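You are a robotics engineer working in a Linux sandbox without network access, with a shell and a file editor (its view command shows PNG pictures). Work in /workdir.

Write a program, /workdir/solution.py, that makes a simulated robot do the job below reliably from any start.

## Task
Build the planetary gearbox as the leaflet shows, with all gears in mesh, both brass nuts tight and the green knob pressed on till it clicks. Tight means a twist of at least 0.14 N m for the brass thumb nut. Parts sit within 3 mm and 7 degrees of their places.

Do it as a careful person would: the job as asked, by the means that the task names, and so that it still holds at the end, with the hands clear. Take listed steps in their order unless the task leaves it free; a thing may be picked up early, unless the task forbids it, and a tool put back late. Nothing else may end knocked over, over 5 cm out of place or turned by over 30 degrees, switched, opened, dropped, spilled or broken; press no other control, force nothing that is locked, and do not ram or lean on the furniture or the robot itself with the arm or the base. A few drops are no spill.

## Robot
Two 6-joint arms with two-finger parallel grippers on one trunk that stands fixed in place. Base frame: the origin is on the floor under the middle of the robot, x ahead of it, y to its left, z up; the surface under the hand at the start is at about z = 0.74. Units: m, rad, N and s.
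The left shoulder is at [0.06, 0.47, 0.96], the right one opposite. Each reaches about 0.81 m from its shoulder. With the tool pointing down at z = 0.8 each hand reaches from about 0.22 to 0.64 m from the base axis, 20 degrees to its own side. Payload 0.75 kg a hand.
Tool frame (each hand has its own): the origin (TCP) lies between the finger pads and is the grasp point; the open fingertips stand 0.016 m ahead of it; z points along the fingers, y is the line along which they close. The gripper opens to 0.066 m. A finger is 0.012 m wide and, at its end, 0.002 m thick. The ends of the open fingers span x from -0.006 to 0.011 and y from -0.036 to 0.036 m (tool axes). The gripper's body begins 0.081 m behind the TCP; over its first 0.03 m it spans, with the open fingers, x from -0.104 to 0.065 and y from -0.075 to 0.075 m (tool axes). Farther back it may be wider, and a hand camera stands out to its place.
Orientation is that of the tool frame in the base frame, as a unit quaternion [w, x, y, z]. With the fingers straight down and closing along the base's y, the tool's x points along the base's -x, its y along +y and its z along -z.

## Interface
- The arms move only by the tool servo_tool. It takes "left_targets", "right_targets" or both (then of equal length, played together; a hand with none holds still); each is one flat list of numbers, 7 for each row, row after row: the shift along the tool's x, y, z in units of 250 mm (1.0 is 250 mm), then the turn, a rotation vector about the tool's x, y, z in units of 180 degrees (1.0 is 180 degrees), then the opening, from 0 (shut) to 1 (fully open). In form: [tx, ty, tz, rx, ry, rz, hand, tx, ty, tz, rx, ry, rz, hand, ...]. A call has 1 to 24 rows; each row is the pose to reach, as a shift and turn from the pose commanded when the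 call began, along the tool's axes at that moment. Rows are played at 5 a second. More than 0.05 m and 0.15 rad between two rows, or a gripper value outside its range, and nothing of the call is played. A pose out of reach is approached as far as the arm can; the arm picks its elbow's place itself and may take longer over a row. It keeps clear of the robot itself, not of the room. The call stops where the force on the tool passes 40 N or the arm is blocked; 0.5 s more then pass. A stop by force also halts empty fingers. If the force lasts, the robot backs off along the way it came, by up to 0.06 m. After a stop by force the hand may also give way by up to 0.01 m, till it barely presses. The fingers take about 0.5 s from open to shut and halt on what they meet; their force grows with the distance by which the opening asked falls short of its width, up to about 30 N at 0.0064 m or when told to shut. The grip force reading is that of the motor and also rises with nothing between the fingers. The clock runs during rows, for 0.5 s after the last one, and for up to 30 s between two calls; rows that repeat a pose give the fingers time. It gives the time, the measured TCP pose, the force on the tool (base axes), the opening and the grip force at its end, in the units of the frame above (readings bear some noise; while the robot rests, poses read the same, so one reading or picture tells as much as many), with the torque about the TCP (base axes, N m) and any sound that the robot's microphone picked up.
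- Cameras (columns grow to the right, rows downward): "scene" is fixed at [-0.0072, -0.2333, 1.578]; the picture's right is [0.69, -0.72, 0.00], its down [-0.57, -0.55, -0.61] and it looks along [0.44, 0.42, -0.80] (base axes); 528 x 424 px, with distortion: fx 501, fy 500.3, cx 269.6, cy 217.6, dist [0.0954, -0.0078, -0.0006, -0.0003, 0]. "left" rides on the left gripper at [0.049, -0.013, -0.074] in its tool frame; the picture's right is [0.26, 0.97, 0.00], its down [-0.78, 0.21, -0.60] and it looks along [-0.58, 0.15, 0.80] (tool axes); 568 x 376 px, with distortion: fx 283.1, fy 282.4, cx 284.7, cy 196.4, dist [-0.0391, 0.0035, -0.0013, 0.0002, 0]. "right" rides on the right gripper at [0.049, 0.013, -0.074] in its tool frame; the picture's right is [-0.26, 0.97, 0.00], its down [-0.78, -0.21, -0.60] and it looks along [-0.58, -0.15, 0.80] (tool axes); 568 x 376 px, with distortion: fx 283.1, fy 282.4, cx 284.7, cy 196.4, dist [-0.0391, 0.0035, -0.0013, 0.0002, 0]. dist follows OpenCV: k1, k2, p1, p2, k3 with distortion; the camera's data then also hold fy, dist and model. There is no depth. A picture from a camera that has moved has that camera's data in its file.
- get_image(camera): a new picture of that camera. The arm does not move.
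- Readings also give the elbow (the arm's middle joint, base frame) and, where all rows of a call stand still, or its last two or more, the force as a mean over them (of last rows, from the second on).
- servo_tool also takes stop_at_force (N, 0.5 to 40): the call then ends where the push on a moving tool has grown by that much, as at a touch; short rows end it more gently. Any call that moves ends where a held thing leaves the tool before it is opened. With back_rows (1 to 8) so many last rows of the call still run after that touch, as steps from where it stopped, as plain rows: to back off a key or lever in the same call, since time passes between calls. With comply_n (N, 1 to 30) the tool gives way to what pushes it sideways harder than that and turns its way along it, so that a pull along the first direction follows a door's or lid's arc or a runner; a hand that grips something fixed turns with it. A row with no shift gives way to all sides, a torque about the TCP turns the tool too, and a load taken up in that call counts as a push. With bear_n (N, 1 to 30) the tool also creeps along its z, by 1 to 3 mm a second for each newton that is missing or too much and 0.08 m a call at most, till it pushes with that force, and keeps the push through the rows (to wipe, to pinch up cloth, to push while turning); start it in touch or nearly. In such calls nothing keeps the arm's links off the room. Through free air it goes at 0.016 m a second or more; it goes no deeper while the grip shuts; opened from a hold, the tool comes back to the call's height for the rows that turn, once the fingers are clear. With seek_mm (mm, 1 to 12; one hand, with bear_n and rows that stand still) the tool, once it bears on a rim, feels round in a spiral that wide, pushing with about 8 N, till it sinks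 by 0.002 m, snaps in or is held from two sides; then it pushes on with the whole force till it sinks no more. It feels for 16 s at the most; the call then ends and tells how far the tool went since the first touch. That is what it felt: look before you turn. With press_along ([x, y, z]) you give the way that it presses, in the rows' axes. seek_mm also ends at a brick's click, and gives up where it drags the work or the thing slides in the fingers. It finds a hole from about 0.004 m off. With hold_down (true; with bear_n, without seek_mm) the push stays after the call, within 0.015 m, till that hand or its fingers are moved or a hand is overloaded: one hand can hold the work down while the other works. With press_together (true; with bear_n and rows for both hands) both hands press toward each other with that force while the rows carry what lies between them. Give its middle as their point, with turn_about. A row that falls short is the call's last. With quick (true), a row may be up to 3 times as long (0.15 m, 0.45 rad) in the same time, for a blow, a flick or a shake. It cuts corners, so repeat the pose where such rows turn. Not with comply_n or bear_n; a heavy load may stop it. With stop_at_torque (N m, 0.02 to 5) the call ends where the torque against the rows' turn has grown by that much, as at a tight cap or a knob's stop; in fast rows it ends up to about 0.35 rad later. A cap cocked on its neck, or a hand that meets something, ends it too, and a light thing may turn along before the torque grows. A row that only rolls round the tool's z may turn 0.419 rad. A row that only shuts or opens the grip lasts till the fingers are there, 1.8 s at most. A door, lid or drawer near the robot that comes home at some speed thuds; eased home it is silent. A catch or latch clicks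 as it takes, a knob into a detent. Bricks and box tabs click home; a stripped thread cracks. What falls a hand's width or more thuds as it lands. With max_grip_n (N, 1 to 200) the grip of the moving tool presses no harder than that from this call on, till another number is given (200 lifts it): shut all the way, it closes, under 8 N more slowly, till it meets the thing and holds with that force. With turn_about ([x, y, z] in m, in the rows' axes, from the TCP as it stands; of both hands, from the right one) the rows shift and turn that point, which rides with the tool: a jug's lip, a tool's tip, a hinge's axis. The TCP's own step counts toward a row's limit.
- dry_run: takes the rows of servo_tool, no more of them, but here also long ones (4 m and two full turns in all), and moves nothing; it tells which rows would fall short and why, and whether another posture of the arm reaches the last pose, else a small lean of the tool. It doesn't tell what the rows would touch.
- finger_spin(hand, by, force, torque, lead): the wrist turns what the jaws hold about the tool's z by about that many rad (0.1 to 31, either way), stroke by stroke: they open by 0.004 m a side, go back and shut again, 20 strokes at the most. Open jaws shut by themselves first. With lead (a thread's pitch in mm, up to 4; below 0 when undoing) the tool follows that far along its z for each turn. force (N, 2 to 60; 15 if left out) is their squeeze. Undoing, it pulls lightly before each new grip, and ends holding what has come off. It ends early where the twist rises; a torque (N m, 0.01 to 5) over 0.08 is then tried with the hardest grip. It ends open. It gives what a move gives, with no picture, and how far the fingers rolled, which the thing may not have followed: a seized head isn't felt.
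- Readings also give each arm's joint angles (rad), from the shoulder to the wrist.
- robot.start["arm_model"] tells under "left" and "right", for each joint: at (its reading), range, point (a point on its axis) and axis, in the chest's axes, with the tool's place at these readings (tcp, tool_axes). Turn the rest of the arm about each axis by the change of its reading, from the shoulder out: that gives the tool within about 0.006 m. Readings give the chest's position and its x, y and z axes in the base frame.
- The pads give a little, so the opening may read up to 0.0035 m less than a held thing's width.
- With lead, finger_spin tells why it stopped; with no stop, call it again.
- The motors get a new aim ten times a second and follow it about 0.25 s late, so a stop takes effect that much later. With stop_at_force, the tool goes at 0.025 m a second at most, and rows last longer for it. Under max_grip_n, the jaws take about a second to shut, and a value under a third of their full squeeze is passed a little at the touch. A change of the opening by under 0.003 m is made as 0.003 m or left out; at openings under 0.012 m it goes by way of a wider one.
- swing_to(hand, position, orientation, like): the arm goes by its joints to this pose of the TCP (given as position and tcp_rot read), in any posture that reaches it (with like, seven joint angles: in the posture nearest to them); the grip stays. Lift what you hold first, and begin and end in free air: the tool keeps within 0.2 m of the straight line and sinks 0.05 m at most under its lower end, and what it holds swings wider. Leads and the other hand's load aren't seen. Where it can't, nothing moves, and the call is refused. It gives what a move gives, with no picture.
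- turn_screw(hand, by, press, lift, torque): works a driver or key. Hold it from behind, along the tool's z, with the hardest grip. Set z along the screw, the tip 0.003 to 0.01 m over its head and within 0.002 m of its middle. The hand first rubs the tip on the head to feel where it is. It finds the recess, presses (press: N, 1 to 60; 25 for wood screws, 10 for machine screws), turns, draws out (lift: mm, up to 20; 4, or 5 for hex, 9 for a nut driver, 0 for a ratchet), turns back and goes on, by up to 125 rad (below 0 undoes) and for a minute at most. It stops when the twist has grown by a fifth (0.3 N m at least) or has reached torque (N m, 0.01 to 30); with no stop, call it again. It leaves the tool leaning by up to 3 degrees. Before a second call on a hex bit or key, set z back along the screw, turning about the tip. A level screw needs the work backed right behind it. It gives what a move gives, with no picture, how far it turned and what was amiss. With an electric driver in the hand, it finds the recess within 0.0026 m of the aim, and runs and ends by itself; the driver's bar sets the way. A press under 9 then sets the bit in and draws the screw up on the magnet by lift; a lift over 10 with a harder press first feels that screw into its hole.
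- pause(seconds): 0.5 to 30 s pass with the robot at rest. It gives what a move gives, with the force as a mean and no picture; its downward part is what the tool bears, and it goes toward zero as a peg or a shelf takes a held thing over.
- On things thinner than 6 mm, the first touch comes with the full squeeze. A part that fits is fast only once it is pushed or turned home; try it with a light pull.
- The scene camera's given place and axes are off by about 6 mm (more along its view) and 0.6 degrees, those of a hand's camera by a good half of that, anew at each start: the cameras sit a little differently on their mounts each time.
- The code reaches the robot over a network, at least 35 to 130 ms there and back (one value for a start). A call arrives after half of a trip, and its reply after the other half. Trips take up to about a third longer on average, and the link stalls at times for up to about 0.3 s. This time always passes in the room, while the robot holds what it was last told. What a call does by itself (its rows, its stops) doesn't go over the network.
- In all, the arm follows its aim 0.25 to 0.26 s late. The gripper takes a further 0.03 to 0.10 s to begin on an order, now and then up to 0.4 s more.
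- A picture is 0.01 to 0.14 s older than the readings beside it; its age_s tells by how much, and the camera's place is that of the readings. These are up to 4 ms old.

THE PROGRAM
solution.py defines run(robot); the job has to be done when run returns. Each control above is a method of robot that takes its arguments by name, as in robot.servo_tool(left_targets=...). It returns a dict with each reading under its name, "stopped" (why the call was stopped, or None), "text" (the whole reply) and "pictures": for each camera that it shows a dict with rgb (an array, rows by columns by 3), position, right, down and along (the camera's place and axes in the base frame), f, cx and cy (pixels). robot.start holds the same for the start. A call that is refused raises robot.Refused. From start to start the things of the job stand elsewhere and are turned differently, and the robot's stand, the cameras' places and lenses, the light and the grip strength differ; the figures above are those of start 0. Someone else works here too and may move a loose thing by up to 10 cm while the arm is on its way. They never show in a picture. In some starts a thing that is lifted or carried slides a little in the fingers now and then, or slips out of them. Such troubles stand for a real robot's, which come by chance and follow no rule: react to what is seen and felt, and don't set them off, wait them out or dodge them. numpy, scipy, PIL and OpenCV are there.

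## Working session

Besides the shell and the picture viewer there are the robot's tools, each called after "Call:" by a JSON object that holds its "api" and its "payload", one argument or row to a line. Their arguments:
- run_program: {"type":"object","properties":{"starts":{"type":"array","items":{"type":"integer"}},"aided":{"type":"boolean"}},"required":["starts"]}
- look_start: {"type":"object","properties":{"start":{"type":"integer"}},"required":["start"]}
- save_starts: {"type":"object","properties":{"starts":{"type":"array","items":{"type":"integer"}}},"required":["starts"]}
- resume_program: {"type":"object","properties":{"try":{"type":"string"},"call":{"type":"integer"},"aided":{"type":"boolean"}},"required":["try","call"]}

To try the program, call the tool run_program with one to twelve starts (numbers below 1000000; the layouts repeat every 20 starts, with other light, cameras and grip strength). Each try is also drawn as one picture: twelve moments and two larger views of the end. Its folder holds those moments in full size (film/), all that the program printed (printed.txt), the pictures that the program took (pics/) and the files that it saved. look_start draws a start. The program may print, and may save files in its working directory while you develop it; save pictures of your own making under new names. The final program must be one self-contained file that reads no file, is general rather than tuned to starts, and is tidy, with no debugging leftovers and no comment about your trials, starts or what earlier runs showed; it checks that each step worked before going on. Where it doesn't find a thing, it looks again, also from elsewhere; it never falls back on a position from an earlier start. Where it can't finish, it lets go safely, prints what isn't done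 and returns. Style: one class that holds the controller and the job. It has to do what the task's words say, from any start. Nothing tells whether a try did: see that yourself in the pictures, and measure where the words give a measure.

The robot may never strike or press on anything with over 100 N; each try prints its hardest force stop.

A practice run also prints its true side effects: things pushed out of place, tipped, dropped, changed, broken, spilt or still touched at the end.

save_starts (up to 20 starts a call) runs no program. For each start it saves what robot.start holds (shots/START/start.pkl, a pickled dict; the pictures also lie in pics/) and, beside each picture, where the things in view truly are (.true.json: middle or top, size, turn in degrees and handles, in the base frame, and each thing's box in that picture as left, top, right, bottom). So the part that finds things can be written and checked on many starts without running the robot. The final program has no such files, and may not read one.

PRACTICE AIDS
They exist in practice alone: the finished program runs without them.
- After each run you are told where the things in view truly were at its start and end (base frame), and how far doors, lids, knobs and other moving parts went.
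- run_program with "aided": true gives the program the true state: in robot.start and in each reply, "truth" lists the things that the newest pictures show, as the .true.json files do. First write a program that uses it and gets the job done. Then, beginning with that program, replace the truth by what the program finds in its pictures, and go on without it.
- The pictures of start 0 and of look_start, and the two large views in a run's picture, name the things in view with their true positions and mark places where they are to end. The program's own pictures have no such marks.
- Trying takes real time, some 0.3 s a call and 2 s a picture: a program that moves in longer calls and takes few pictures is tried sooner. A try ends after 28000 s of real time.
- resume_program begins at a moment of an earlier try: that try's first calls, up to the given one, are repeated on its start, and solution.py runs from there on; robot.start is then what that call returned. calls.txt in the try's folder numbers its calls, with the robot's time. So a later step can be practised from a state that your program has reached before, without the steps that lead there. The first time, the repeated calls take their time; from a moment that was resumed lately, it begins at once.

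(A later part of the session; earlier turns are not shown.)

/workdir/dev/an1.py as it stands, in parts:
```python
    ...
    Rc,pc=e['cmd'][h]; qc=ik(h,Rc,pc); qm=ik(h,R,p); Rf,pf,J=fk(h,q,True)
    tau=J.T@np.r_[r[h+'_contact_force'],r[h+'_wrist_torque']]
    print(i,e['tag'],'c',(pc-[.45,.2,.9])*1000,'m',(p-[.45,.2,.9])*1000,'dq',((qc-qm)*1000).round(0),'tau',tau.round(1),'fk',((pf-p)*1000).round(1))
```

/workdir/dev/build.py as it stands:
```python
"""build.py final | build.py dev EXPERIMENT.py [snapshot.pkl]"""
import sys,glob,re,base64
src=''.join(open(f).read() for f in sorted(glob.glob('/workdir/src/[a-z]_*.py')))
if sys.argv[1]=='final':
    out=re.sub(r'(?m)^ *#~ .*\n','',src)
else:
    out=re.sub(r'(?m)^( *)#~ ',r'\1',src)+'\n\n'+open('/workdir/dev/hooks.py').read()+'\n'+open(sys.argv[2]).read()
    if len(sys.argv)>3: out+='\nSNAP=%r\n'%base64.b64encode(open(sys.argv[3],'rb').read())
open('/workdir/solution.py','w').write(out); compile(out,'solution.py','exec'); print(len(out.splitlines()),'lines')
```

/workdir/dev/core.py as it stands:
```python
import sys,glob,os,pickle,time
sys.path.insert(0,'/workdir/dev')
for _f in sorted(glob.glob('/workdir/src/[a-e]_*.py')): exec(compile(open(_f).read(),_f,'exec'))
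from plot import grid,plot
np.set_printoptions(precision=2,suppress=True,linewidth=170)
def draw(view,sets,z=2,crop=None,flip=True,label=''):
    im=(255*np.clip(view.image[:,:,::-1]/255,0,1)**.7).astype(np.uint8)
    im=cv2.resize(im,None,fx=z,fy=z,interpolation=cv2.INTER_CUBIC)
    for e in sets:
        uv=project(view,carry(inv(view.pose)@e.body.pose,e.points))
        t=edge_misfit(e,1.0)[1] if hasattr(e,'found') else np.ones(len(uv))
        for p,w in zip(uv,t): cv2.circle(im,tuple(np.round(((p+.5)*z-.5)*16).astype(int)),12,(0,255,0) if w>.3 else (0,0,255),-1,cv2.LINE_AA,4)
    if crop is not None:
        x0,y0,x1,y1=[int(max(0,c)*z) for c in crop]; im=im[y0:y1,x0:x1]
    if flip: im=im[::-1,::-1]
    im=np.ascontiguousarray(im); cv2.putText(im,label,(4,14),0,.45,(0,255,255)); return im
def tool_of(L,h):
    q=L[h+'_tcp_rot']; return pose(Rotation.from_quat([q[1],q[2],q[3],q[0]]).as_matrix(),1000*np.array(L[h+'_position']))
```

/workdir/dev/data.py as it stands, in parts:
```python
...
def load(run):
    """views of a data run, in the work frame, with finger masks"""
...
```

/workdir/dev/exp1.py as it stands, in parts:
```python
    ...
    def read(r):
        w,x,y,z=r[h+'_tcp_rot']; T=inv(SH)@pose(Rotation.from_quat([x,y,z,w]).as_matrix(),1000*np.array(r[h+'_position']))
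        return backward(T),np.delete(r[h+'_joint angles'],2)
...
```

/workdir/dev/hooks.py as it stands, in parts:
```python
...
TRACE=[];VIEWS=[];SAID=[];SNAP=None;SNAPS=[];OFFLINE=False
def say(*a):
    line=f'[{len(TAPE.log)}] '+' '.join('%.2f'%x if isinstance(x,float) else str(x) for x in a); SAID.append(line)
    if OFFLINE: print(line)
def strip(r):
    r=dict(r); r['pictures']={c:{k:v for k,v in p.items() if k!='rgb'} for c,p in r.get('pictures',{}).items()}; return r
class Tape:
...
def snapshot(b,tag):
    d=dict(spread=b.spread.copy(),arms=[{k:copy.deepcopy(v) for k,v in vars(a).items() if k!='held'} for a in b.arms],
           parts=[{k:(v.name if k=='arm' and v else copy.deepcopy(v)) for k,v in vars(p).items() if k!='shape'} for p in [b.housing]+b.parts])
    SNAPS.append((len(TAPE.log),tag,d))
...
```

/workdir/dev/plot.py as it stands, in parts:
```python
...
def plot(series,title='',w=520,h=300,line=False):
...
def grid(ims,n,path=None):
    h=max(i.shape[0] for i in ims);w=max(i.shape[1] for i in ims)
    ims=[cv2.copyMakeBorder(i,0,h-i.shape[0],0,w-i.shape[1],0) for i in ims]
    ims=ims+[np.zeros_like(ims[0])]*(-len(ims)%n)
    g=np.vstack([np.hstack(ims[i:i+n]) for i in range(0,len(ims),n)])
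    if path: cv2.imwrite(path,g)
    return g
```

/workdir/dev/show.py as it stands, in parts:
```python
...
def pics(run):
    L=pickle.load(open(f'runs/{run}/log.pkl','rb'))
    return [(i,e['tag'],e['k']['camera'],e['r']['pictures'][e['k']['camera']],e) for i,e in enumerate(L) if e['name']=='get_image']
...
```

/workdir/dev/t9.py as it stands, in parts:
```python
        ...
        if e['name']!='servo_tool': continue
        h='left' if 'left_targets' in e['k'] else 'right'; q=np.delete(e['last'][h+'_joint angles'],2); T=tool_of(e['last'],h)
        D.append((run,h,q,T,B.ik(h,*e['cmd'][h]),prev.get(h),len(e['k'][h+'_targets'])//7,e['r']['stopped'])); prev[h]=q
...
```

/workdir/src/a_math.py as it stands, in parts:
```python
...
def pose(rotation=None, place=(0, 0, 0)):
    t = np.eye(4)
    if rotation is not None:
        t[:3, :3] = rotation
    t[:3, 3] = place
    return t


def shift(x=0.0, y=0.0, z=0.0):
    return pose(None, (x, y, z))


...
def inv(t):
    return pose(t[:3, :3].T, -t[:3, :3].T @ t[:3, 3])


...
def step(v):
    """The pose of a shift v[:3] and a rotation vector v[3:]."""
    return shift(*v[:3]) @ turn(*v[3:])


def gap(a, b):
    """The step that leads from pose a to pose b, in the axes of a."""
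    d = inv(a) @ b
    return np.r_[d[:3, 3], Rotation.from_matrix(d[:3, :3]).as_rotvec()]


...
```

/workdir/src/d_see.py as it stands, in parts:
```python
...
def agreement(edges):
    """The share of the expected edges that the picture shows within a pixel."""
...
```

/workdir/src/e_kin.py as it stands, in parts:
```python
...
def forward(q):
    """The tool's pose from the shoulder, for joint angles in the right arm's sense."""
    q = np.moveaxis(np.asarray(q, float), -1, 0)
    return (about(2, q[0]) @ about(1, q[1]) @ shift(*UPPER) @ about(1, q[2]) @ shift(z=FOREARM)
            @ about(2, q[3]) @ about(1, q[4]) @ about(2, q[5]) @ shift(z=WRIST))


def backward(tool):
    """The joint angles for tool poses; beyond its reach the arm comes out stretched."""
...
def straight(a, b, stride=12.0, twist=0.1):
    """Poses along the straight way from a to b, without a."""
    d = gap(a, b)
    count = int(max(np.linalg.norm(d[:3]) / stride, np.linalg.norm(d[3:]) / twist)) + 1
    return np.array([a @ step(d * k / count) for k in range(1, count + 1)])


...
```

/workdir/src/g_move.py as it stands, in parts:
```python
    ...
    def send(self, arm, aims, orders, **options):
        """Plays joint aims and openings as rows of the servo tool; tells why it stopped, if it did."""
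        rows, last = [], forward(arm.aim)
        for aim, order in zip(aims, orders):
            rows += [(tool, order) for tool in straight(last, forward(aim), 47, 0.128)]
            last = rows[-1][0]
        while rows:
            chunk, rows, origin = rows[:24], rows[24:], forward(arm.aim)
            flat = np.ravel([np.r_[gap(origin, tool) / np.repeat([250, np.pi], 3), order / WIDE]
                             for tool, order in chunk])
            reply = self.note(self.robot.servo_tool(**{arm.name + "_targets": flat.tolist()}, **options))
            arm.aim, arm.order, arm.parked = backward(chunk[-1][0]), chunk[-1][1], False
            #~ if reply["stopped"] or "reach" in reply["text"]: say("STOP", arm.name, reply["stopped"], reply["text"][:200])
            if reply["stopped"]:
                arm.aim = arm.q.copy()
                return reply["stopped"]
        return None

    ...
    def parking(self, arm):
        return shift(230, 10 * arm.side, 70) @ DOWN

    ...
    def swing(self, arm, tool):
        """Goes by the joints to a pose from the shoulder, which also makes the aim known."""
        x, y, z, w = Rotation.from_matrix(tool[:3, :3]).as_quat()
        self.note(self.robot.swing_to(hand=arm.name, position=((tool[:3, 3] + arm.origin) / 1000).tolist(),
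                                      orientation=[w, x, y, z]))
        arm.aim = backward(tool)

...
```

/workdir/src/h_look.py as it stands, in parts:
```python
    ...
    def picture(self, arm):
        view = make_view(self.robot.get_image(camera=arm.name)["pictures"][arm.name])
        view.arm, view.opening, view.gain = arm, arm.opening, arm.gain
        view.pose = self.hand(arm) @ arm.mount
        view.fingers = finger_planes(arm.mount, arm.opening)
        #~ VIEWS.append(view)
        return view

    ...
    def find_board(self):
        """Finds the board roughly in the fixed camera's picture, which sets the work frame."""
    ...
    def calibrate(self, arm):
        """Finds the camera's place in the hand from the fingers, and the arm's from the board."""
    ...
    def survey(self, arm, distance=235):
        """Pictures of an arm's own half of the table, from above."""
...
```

```bash
cd /workdir; cat > dev/t12.py <<'E'
from core import *
T=pickle.load(open('runs/008_start9/tape.pkl','rb'))
cmd={}; R=[]
for n,(name,k,r) in enumerate(T['log']):
    if name=='swing_to':
        w,x,y,z=k['orientation']; cmd[k['hand']]=pose(Rotation.from_quat([x,y,z,w]).as_matrix(),1000*np.array(k['position']))
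    if name=='servo_tool':
        h='left' if 'left_targets' in k else 'right'; row=np.array(k[h+'_targets'][-7:-1])*np.repeat([250,np.pi],3); cmd[h]=cmd[h]@step(row)
        S=shift(-60,-470*(1 if h=='left' else -1),-960); a=backward(S@cmd[h]); tool=S@tool_of(r,h); q=backward(tool)
        Rr=tool[:3,:3]; w=np.r_[Rr.T@np.array(r[h+'_contact_force']),Rr.T@np.array(r[h+'_wrist_torque'])*1000]
        d=inv(forward(q))@forward(q+1e-5*np.eye(6)); J=np.array([d[:,0,3],d[:,1,3],d[:,2,3],d[:,2,1],d[:,0,2],d[:,1,0]])/1e-5
        R.append((h,n,a,q,J.T@w/1000))
ims=[]
for h in ('left','right'):
    X=[r for r in R if r[0]==h]; A=np.array([r[2] for r in X]); Q=np.array([r[3] for r in X]); U=np.array([r[4] for r in X])
    for j in range(6): ims.append(plot([(1000*(A-Q)[:,j],U[:,j])],f'{h} joint {j}: torque vs lead',460,330,False))
grid(ims,4,'v/a.png')
E
python dev/t12.py
```

```text
(no output)
```

View /workdir/v/a.png

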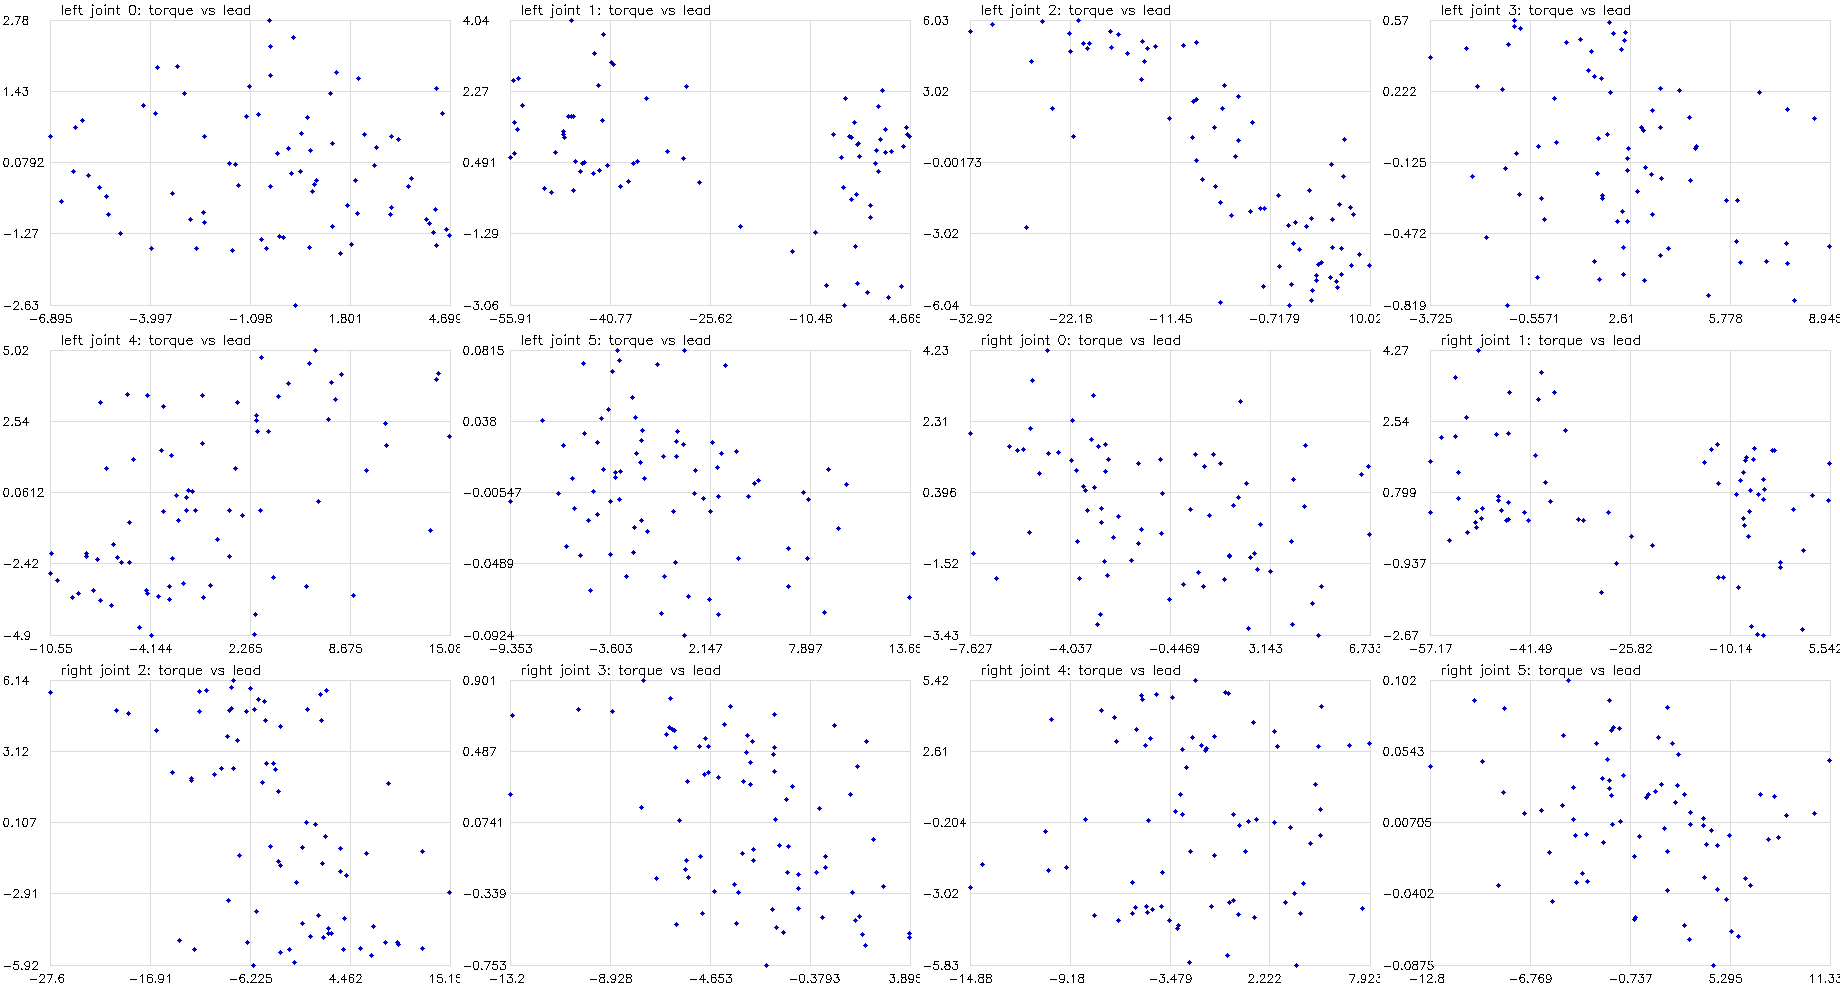

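```bash
cd /workdir; cat > dev/e_rep.py <<'E'
def experiment(b):
    for arm in b.arms: b.swing(arm,b.parking(arm)); arm.parked=True
    arm=b.arms[1]
    for q0 in (np.array([.7,.55,1.25,0,1.35,0.]),np.array([.7,.8,.75,.3,1.1,1.])):
        b.swing(arm,forward(q0)); T=forward(q0)
        def go(T,n,hold=1):
            P=straight(forward(arm.aim),T,1e3,10) if n==1 else [forward(arm.aim)@step(gap(forward(arm.aim),T)*k/n) for k in range(1,n+1)]
            A=[backward(p) for p in P]; A+=[A[-1]]*hold; b.send(arm,A,[66]*len(A))
        for tag,d,n in (('tiny',(0.02,0,0),1),('x3',(3,0,0),1),('y3',(0,3,0),1),('z35/3',(0,0,35),3),('z35/10',(0,0,35),10),('xyz/3',(10,10,35),3)):
            for k in range(7):
                go(shift(*d)@T,n); TRACE.append((tag,'out',arm.q-q0,forward(arm.q)[:3,3]-T[:3,3]))
                go(T,n); TRACE.append((tag,'back',arm.q-q0,forward(arm.q)[:3,3]-T[:3,3]))
E
python dev/build.py dev dev/e_rep.py
```

```text
1146 lines
```

Call:
{"api": "run_program", "payload": {
  "starts": [9],
  "aided": true
}}

```text
start 9: the program ran to its end; ended at 258 s after 172 calls; force stops 0; side effects: none; picture: runs/009_start9/film.png
truly, at the start (base frame, m): black ball bearing middle [0.366, 0.331, 0.756], turned 91.0 degrees; teal planet carrier middle [0.375, 0.258, 0.762], turned -33.0 degrees; steel planet axle middle [0.451, 0.309, 0.764], turned -76.0 degrees; orange planet gear middle [0.395, -0.1, 0.759], turned -90.0 degrees; steel planet axle middle [0.277, 0.212, 0.745], turned -111.0 degrees; orange planet gear middle [0.375, -0.203, 0.759], turned -45.0 degrees; steel planet axle middle [0.29, 0.321, 0.752], turned -127.0 degrees; orange planet gear middle [0.276, -0.134, 0.747], turned -105.0 degrees; grey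 ring gear middle [0.492, 0.215, 0.759], turned -90.0 degrees; yellow sun gear middle [0.323, -0.359, 0.757], turned 2.0 degrees; white gearbox cover middle [0.52, -0.224, 0.758], turned 63.0 degrees; brass thumb nut middle [0.308, -0.089, 0.758], turned -176.0 degrees; brass thumb nut middle [0.288, -0.241, 0.746], turned 116.0 degrees; green drive knob middle [0.321, -0.196, 0.759], turned 85.0 degrees; black gearbox housing middle [0.43, 0.02, 0.779], turned -90.0 degrees; gearbox kit board middle [0.43, 0.02, 0.75], turned -90.0 degrees
truly, at the end (base frame, m): black ball bearing middle [0.366, 0.331, 0.756], turned 91.0 degrees; teal planet carrier middle [0.375, 0.258, 0.762], turned -33.0 degrees; steel planet axle middle [0.451, 0.309, 0.764], turned -76.0 degrees; orange planet gear middle [0.395, -0.1, 0.759], turned -90.0 degrees; steel planet axle middle [0.277, 0.212, 0.745], turned -111.0 degrees; orange planet gear middle [0.375, -0.203, 0.759], turned -45.0 degrees; steel planet axle middle [0.29, 0.321, 0.752], turned -127.0 degrees; orange planet gear middle [0.276, -0.134, 0.747], turned -105.0 degrees; grey ring gear middle [0.492, 0.215, 0.759], turned -90.0 degrees; yellow sun gear middle [0.323, -0.359, 0.757], turned 2.0 degrees; white gearbox cover middle [0.52, -0.224, 0.758], turned 63.0 degrees; brass thumb nut middle [0.308, -0.089, 0.758], turned -176.0 degrees; brass thumb nut middle [0.288, -0.241, 0.746], turned 116.0 degrees; green drive knob middle [0.321, -0.196, 0.759], turned 85.0 degrees; black gearbox housing middle [0.43, 0.02, 0.779], turned -90.0 degrees; gearbox kit board middle [0.43, 0.02, 0.75], turned -90.0 degrees
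calls 172 cpu 1
```

```bash
cd /workdir; python - <<'E'
import pickle,numpy as np
np.set_printoptions(precision=1,suppress=True,linewidth=200)
T=pickle.load(open('runs/009_start9/tape.pkl','rb'))['trace']
for i in range(0,len(T),14):
    for o in (0,1):
        X=T[i+2+o:i+14:2]; Q=np.array([x[2] for x in X])*1e3; P=np.array([x[3] for x in X])
        print(X[0][:2],'q',Q.mean(0),'sd',Q.std(0),'p',P.mean(0),'sd',P.std(0).round(2).tolist())
print(np.array([np.r_[x[2]*1e3,x[3]] for x in T[14:28]]))
E
```

```text
('tiny', 'out') q [-0.4  3.4 14.4 -2.  -3.4  2.2] sd [0.7 1.3 1.8 0.9 0.8 0.9] p [-2.2 -2.6 -5.8] sd [0.2, 0.4, 0.15]
('tiny', 'back') q [-0.3  3.7 13.8 -2.1 -3.5  2.3] sd [0.6 1.3 1.7 1.  0.3 0.8] p [-2.1 -2.5 -5.8] sd [0.2, 0.34, 0.15]
('x3', 'out') q [-2.3 12.6  1.2 -1.6 -1.1  1.4] sd [1.4 1.3 2.7 0.6 0.9 1. ] p [ 0.4 -1.6 -6.6] sd [0.63, 0.61, 0.61]
('x3', 'back') q [-2.2 12.4  3.9 -1.7 -2.1  1.6] sd [1.2 0.9 2.9 0.5 0.6 0.9] p [-0.  -1.9 -7.3] sd [0.76, 0.58, 0.74]
('y3', 'out') q [ 2.9 14.2  5.9 -1.8 -4.3  5.4] sd [0.3 0.6 1.7 0.4 1.2 0.3] p [-1.8 -0.1 -8.7] sd [0.21, 0.2, 0.41]
('y3', 'back') q [ 2.9 14.3  6.8 -1.8 -4.3  5.4] sd [0.1 0.8 1.  0.4 0.9 0.2] p [-2.  -0.2 -9.1] sd [0.16, 0.23, 0.51]
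('z35/3', 'out') q [  0.7  14.  -56.1  -1.6  92.2   3.3] sd [0.3 1.9 7.6 0.6 4.4 1.2] p [-3.3 -2.7  9.8] sd [0.9, 0.7, 1.73]
('z35/3', 'back') q [ 0.6 12.1  4.3 -1.9 -1.8  4.1] sd [0.5 1.1 6.2 0.6 3.  0.8] p [-1.  -0.9 -7.3] sd [0.83, 0.75, 1.64]
('z35/10', 'out') q [  0.6   9.5 -60.3  -3.1  94.    5. ] sd [0.1 1.  3.9 0.6 1.8 0.2] p [-2.4 -2.5 13.2] sd [0.46, 0.46, 0.8]
('z35/10', 'back') q [ 0.4  7.9  4.  -3.4 -1.3  5.2] sd [0.2 0.5 4.1 0.7 2.4 0.4] p [-0.6 -1.1 -5.1] sd [0.62, 0.52, 1.32]
('xyz/3', 'out') q [   0.7   33.  -150.4   -3.4  130.7    3.8] sd [0.3 1.7 4.7 0.2 2.4 1.1] p [ 8.3  6.6 27.7] sd [0.63, 0.46, 0.94]
('xyz/3', 'back') q [ 0.6 29.   1.8 -3.7  1.2  4.7] sd [0.6 1.9 4.3 0.6 2.5 0.7] p [ -1.4  -1.8 -14.9] sd [0.47, 0.62, 1.27]
('tiny', 'out') q [ 1.2  8.1  9.3 -3.1  1.7  0.1] sd [0.3 0.9 1.3 0.9 0.9 0.3] p [-1.6 -1.  -9.2] sd [0.19, 0.11, 0.15]
('tiny', 'back') q [ 1.1  8.6  8.5 -3.   2.1 -0.2] sd [0.6 1.7 2.8 1.5 2.3 1.1] p [-1.5 -1.  -9.2] sd [0.17, 0.11, 0.14]
('x3', 'out') q [ -1.2  30.3 -27.6  -4.3  21.4   1.9] sd [0.7 2.5 5.8 1.3 3.5 1.8] p [  1.2  -0.2 -11. ] sd [0.49, 0.49, 1.22]
('x3', 'back') q [ -1.1  29.4 -16.7  -4.7  16.3   2.3] sd [0.7 2.4 4.7 1.2 2.6 1.3] p [  0.6  -0.9 -14.3] sd [0.44, 0.62, 2.01]
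('y3', 'out') q [  2.6  31.6 -10.9  -6.8  10.9   7.4] sd [0.8 0.9 4.2 1.  2.8 0.6] p [ -0.8   0.3 -17.6] sd [0.43, 0.29, 0.88]
('y3', 'back') q [ 2.4 29.5 -1.7 -5.8  7.   4.6] sd [0.7 1.1 3.9 1.4 2.5 1.8] p [ -1.4  -0.2 -19.4] sd [0.26, 0.43, 1.12]
('z35/3', 'out') q [   1.2   43.4 -150.2  -19.3  133.8   41.4] sd [ 0.6  2.5 11.3  0.8  5.5  2. ] p [-1.  -0.4 17.5] sd [0.64, 0.45, 2.61]
('z35/3', 'back') q [ 0.6 28.8 -0.1 -6.4  7.7  5.3] sd [ 0.7  1.4 13.4  1.9  7.6  2.6] p [ -0.9  -1.4 -19.7] sd [0.7, 0.74, 3.88]
('z35/10', 'out') q [   1.    43.6 -153.2  -21.2  135.6   44.2] sd [0.2 2.  9.3 0.7 5.1 1.1] p [-0.7 -0.6 18.3] sd [0.2, 0.41, 1.87]
('z35/10', 'back') q [ 0.4 29.5 -9.9 -7.6 12.1  6.6] sd [0.6 0.9 4.8 1.5 2.3 2.1] p [ -0.   -1.  -16.8] sd [0.42, 0.3, 1.72]
('xyz/3', 'out') q [   1.2  201.3 -450.5  -29.9  270.9   80.8] sd [0.3 8.6 1.7 0.6 3.1 1.3] p [ 8.6  7.8 16. ] sd [0.37, 0.16, 6.15]
('xyz/3', 'back') q [ 0.9 41.3  5.4 -8.5 10.9  8.1] sd [0.3 6.5 6.4 0.8 5.1 1.4] p [ -2.2  -2.6 -30.3] sd [0.64, 0.41, 3.61]
[[-0.3  8.8  5.8 -1.4 -3.4  2.1 -0.7 -1.2 -6.1]
 [-0.4  9.1  5.3 -1.4 -3.2  2.  -0.6 -1.2 -6.1]
 [-0.5 11.3  0.9 -1.4 -0.9  2.  -0.1 -0.8 -5.9]
 [-0.7 11.4  1.  -1.4 -1.2  1.7 -0.  -0.9 -6. ]
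 [-0.9 11.7  0.5 -1.4 -1.   1.6  0.1 -0.9 -6. ]
 [-1.3 11.   8.8 -1.2 -2.2  1.1 -1.3 -2.3 -8. ]
 [-1.4 11.5  4.3 -2.6 -2.   3.2 -0.2 -1.8 -7. ]
 [-2.7 12.4  5.2 -1.9 -1.9  1.7 -0.1 -2.4 -7.7]
 [-3.3 12.5  5.  -1.9 -1.9  1.2  0.1 -2.6 -7.7]
 [-3.4 12.9  4.7 -1.9 -1.9  1.1  0.2 -2.6 -7.8]
 [-3.8 13.4 -0.7 -1.4 -1.5  0.5  1.3 -1.8 -6.5]
 [-3.9 13.2 -0.1 -1.4 -1.9  0.4  1.3 -1.9 -6.6]
 [-4.1 15.  -2.6 -0.7  0.8  0.1  1.3 -1.8 -6.7]
 [-1.2 13.5  3.6 -2.6 -3.3  3.4 -0.  -1.5 -7.8]]
```

```bash
cd /workdir; cat > dev/e_survey.py <<'E'
def experiment(b):
    for arm in b.arms: b.swing(arm,b.parking(arm)); arm.parked=True
    b.find_board()
    for arm in b.arms:
        b.calibrate(arm)
        V=b.survey(arm); say(arm.name,[[round(agreement(e),2) for e in v.sets] for v in V])
        say(arm.zeros*1000,gap(np.eye(4),b.housing.pose))
    snapshot(b,'end')
E
python dev/build.py dev dev/e_survey.py
cat > dev/replay.py <<'E'
"""offline replay of a taped run with the current sources:  ns=replay(run, experiment file)"""
import sys,glob,re,pickle,os,json
sys.path.insert(0,'/workdir/dev')
import numpy as np,cv2
from plot import grid,plot
class End(BaseException): pass
class Player:
    class Refused(Exception): pass
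    def __init__(s,run,stop=None):
        s.dir=glob.glob(f'/workdir/runs/{run}*')[0]; s.T=pickle.load(open(s.dir+'/tape.pkl','rb')); s.n=0; s.stop=stop; s.worst=0
        s.files=sorted(glob.glob(s.dir+'/pics/*.png'),key=lambda f:int(os.path.basename(f).split('_')[0])); s.start=s.T['start']
        first=min(int(os.path.basename(f).split('_')[0]) for f in s.files)
        for c,p in s.start['pictures'].items(): p['rgb']=np.zeros((376,568,3),np.uint8)
        s.pics=s.files[len(s.files)-sum(l[0]=='get_image' for l in s.T['log']):]; s.k=0
    def __getattr__(s,name):
        def call(**k):
            if s.n>=len(s.T['log']) or s.n==s.stop: raise End('end of tape')
            n,k0,r=s.T['log'][s.n]
            if n!=name or (name=='get_image' and k!=k0): raise End(f'diverged at {s.n}: {name} for {n}')
            s.n+=1
            if isinstance(r,str): raise s.Refused(r)
            if name=='get_image':
                r=dict(r,pictures={k['camera']:dict(r['pictures'][k['camera']],rgb=cv2.imread(s.pics[s.k])[:,:,::-1])}); s.k+=1
            return r
        return call
def code(exp=None):
    src=''.join(open(f).read() for f in sorted(glob.glob('/workdir/src/[a-z]_*.py')))
    out=re.sub(r'(?m)^( *)#~ ',r'\1',src)+'\n\n'+open('/workdir/dev/hooks.py').read()+'\n'+(open('/workdir/dev/'+exp).read() if exp else '')
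    open('/tmp/replayed.py','w').write(out); ns={}; exec(compile(out,'/tmp/replayed.py','exec'),ns); return ns
def replay(run,exp,stop=None,quiet=True,ns=None):
    ns=ns or code(exp); P=Player(run,stop); ns['OFFLINE']=True; ns['SNAP']=P.T.get('snap')
    for k in ('VIEWS','TRACE','SAID','SNAPS'): ns[k].clear()
    if quiet: ns['print']=lambda *a:None
    try: ns['run'](P)
    except End as e: print(e)
    ns['P']=P; return ns
E
```

```text
1142 lines
```

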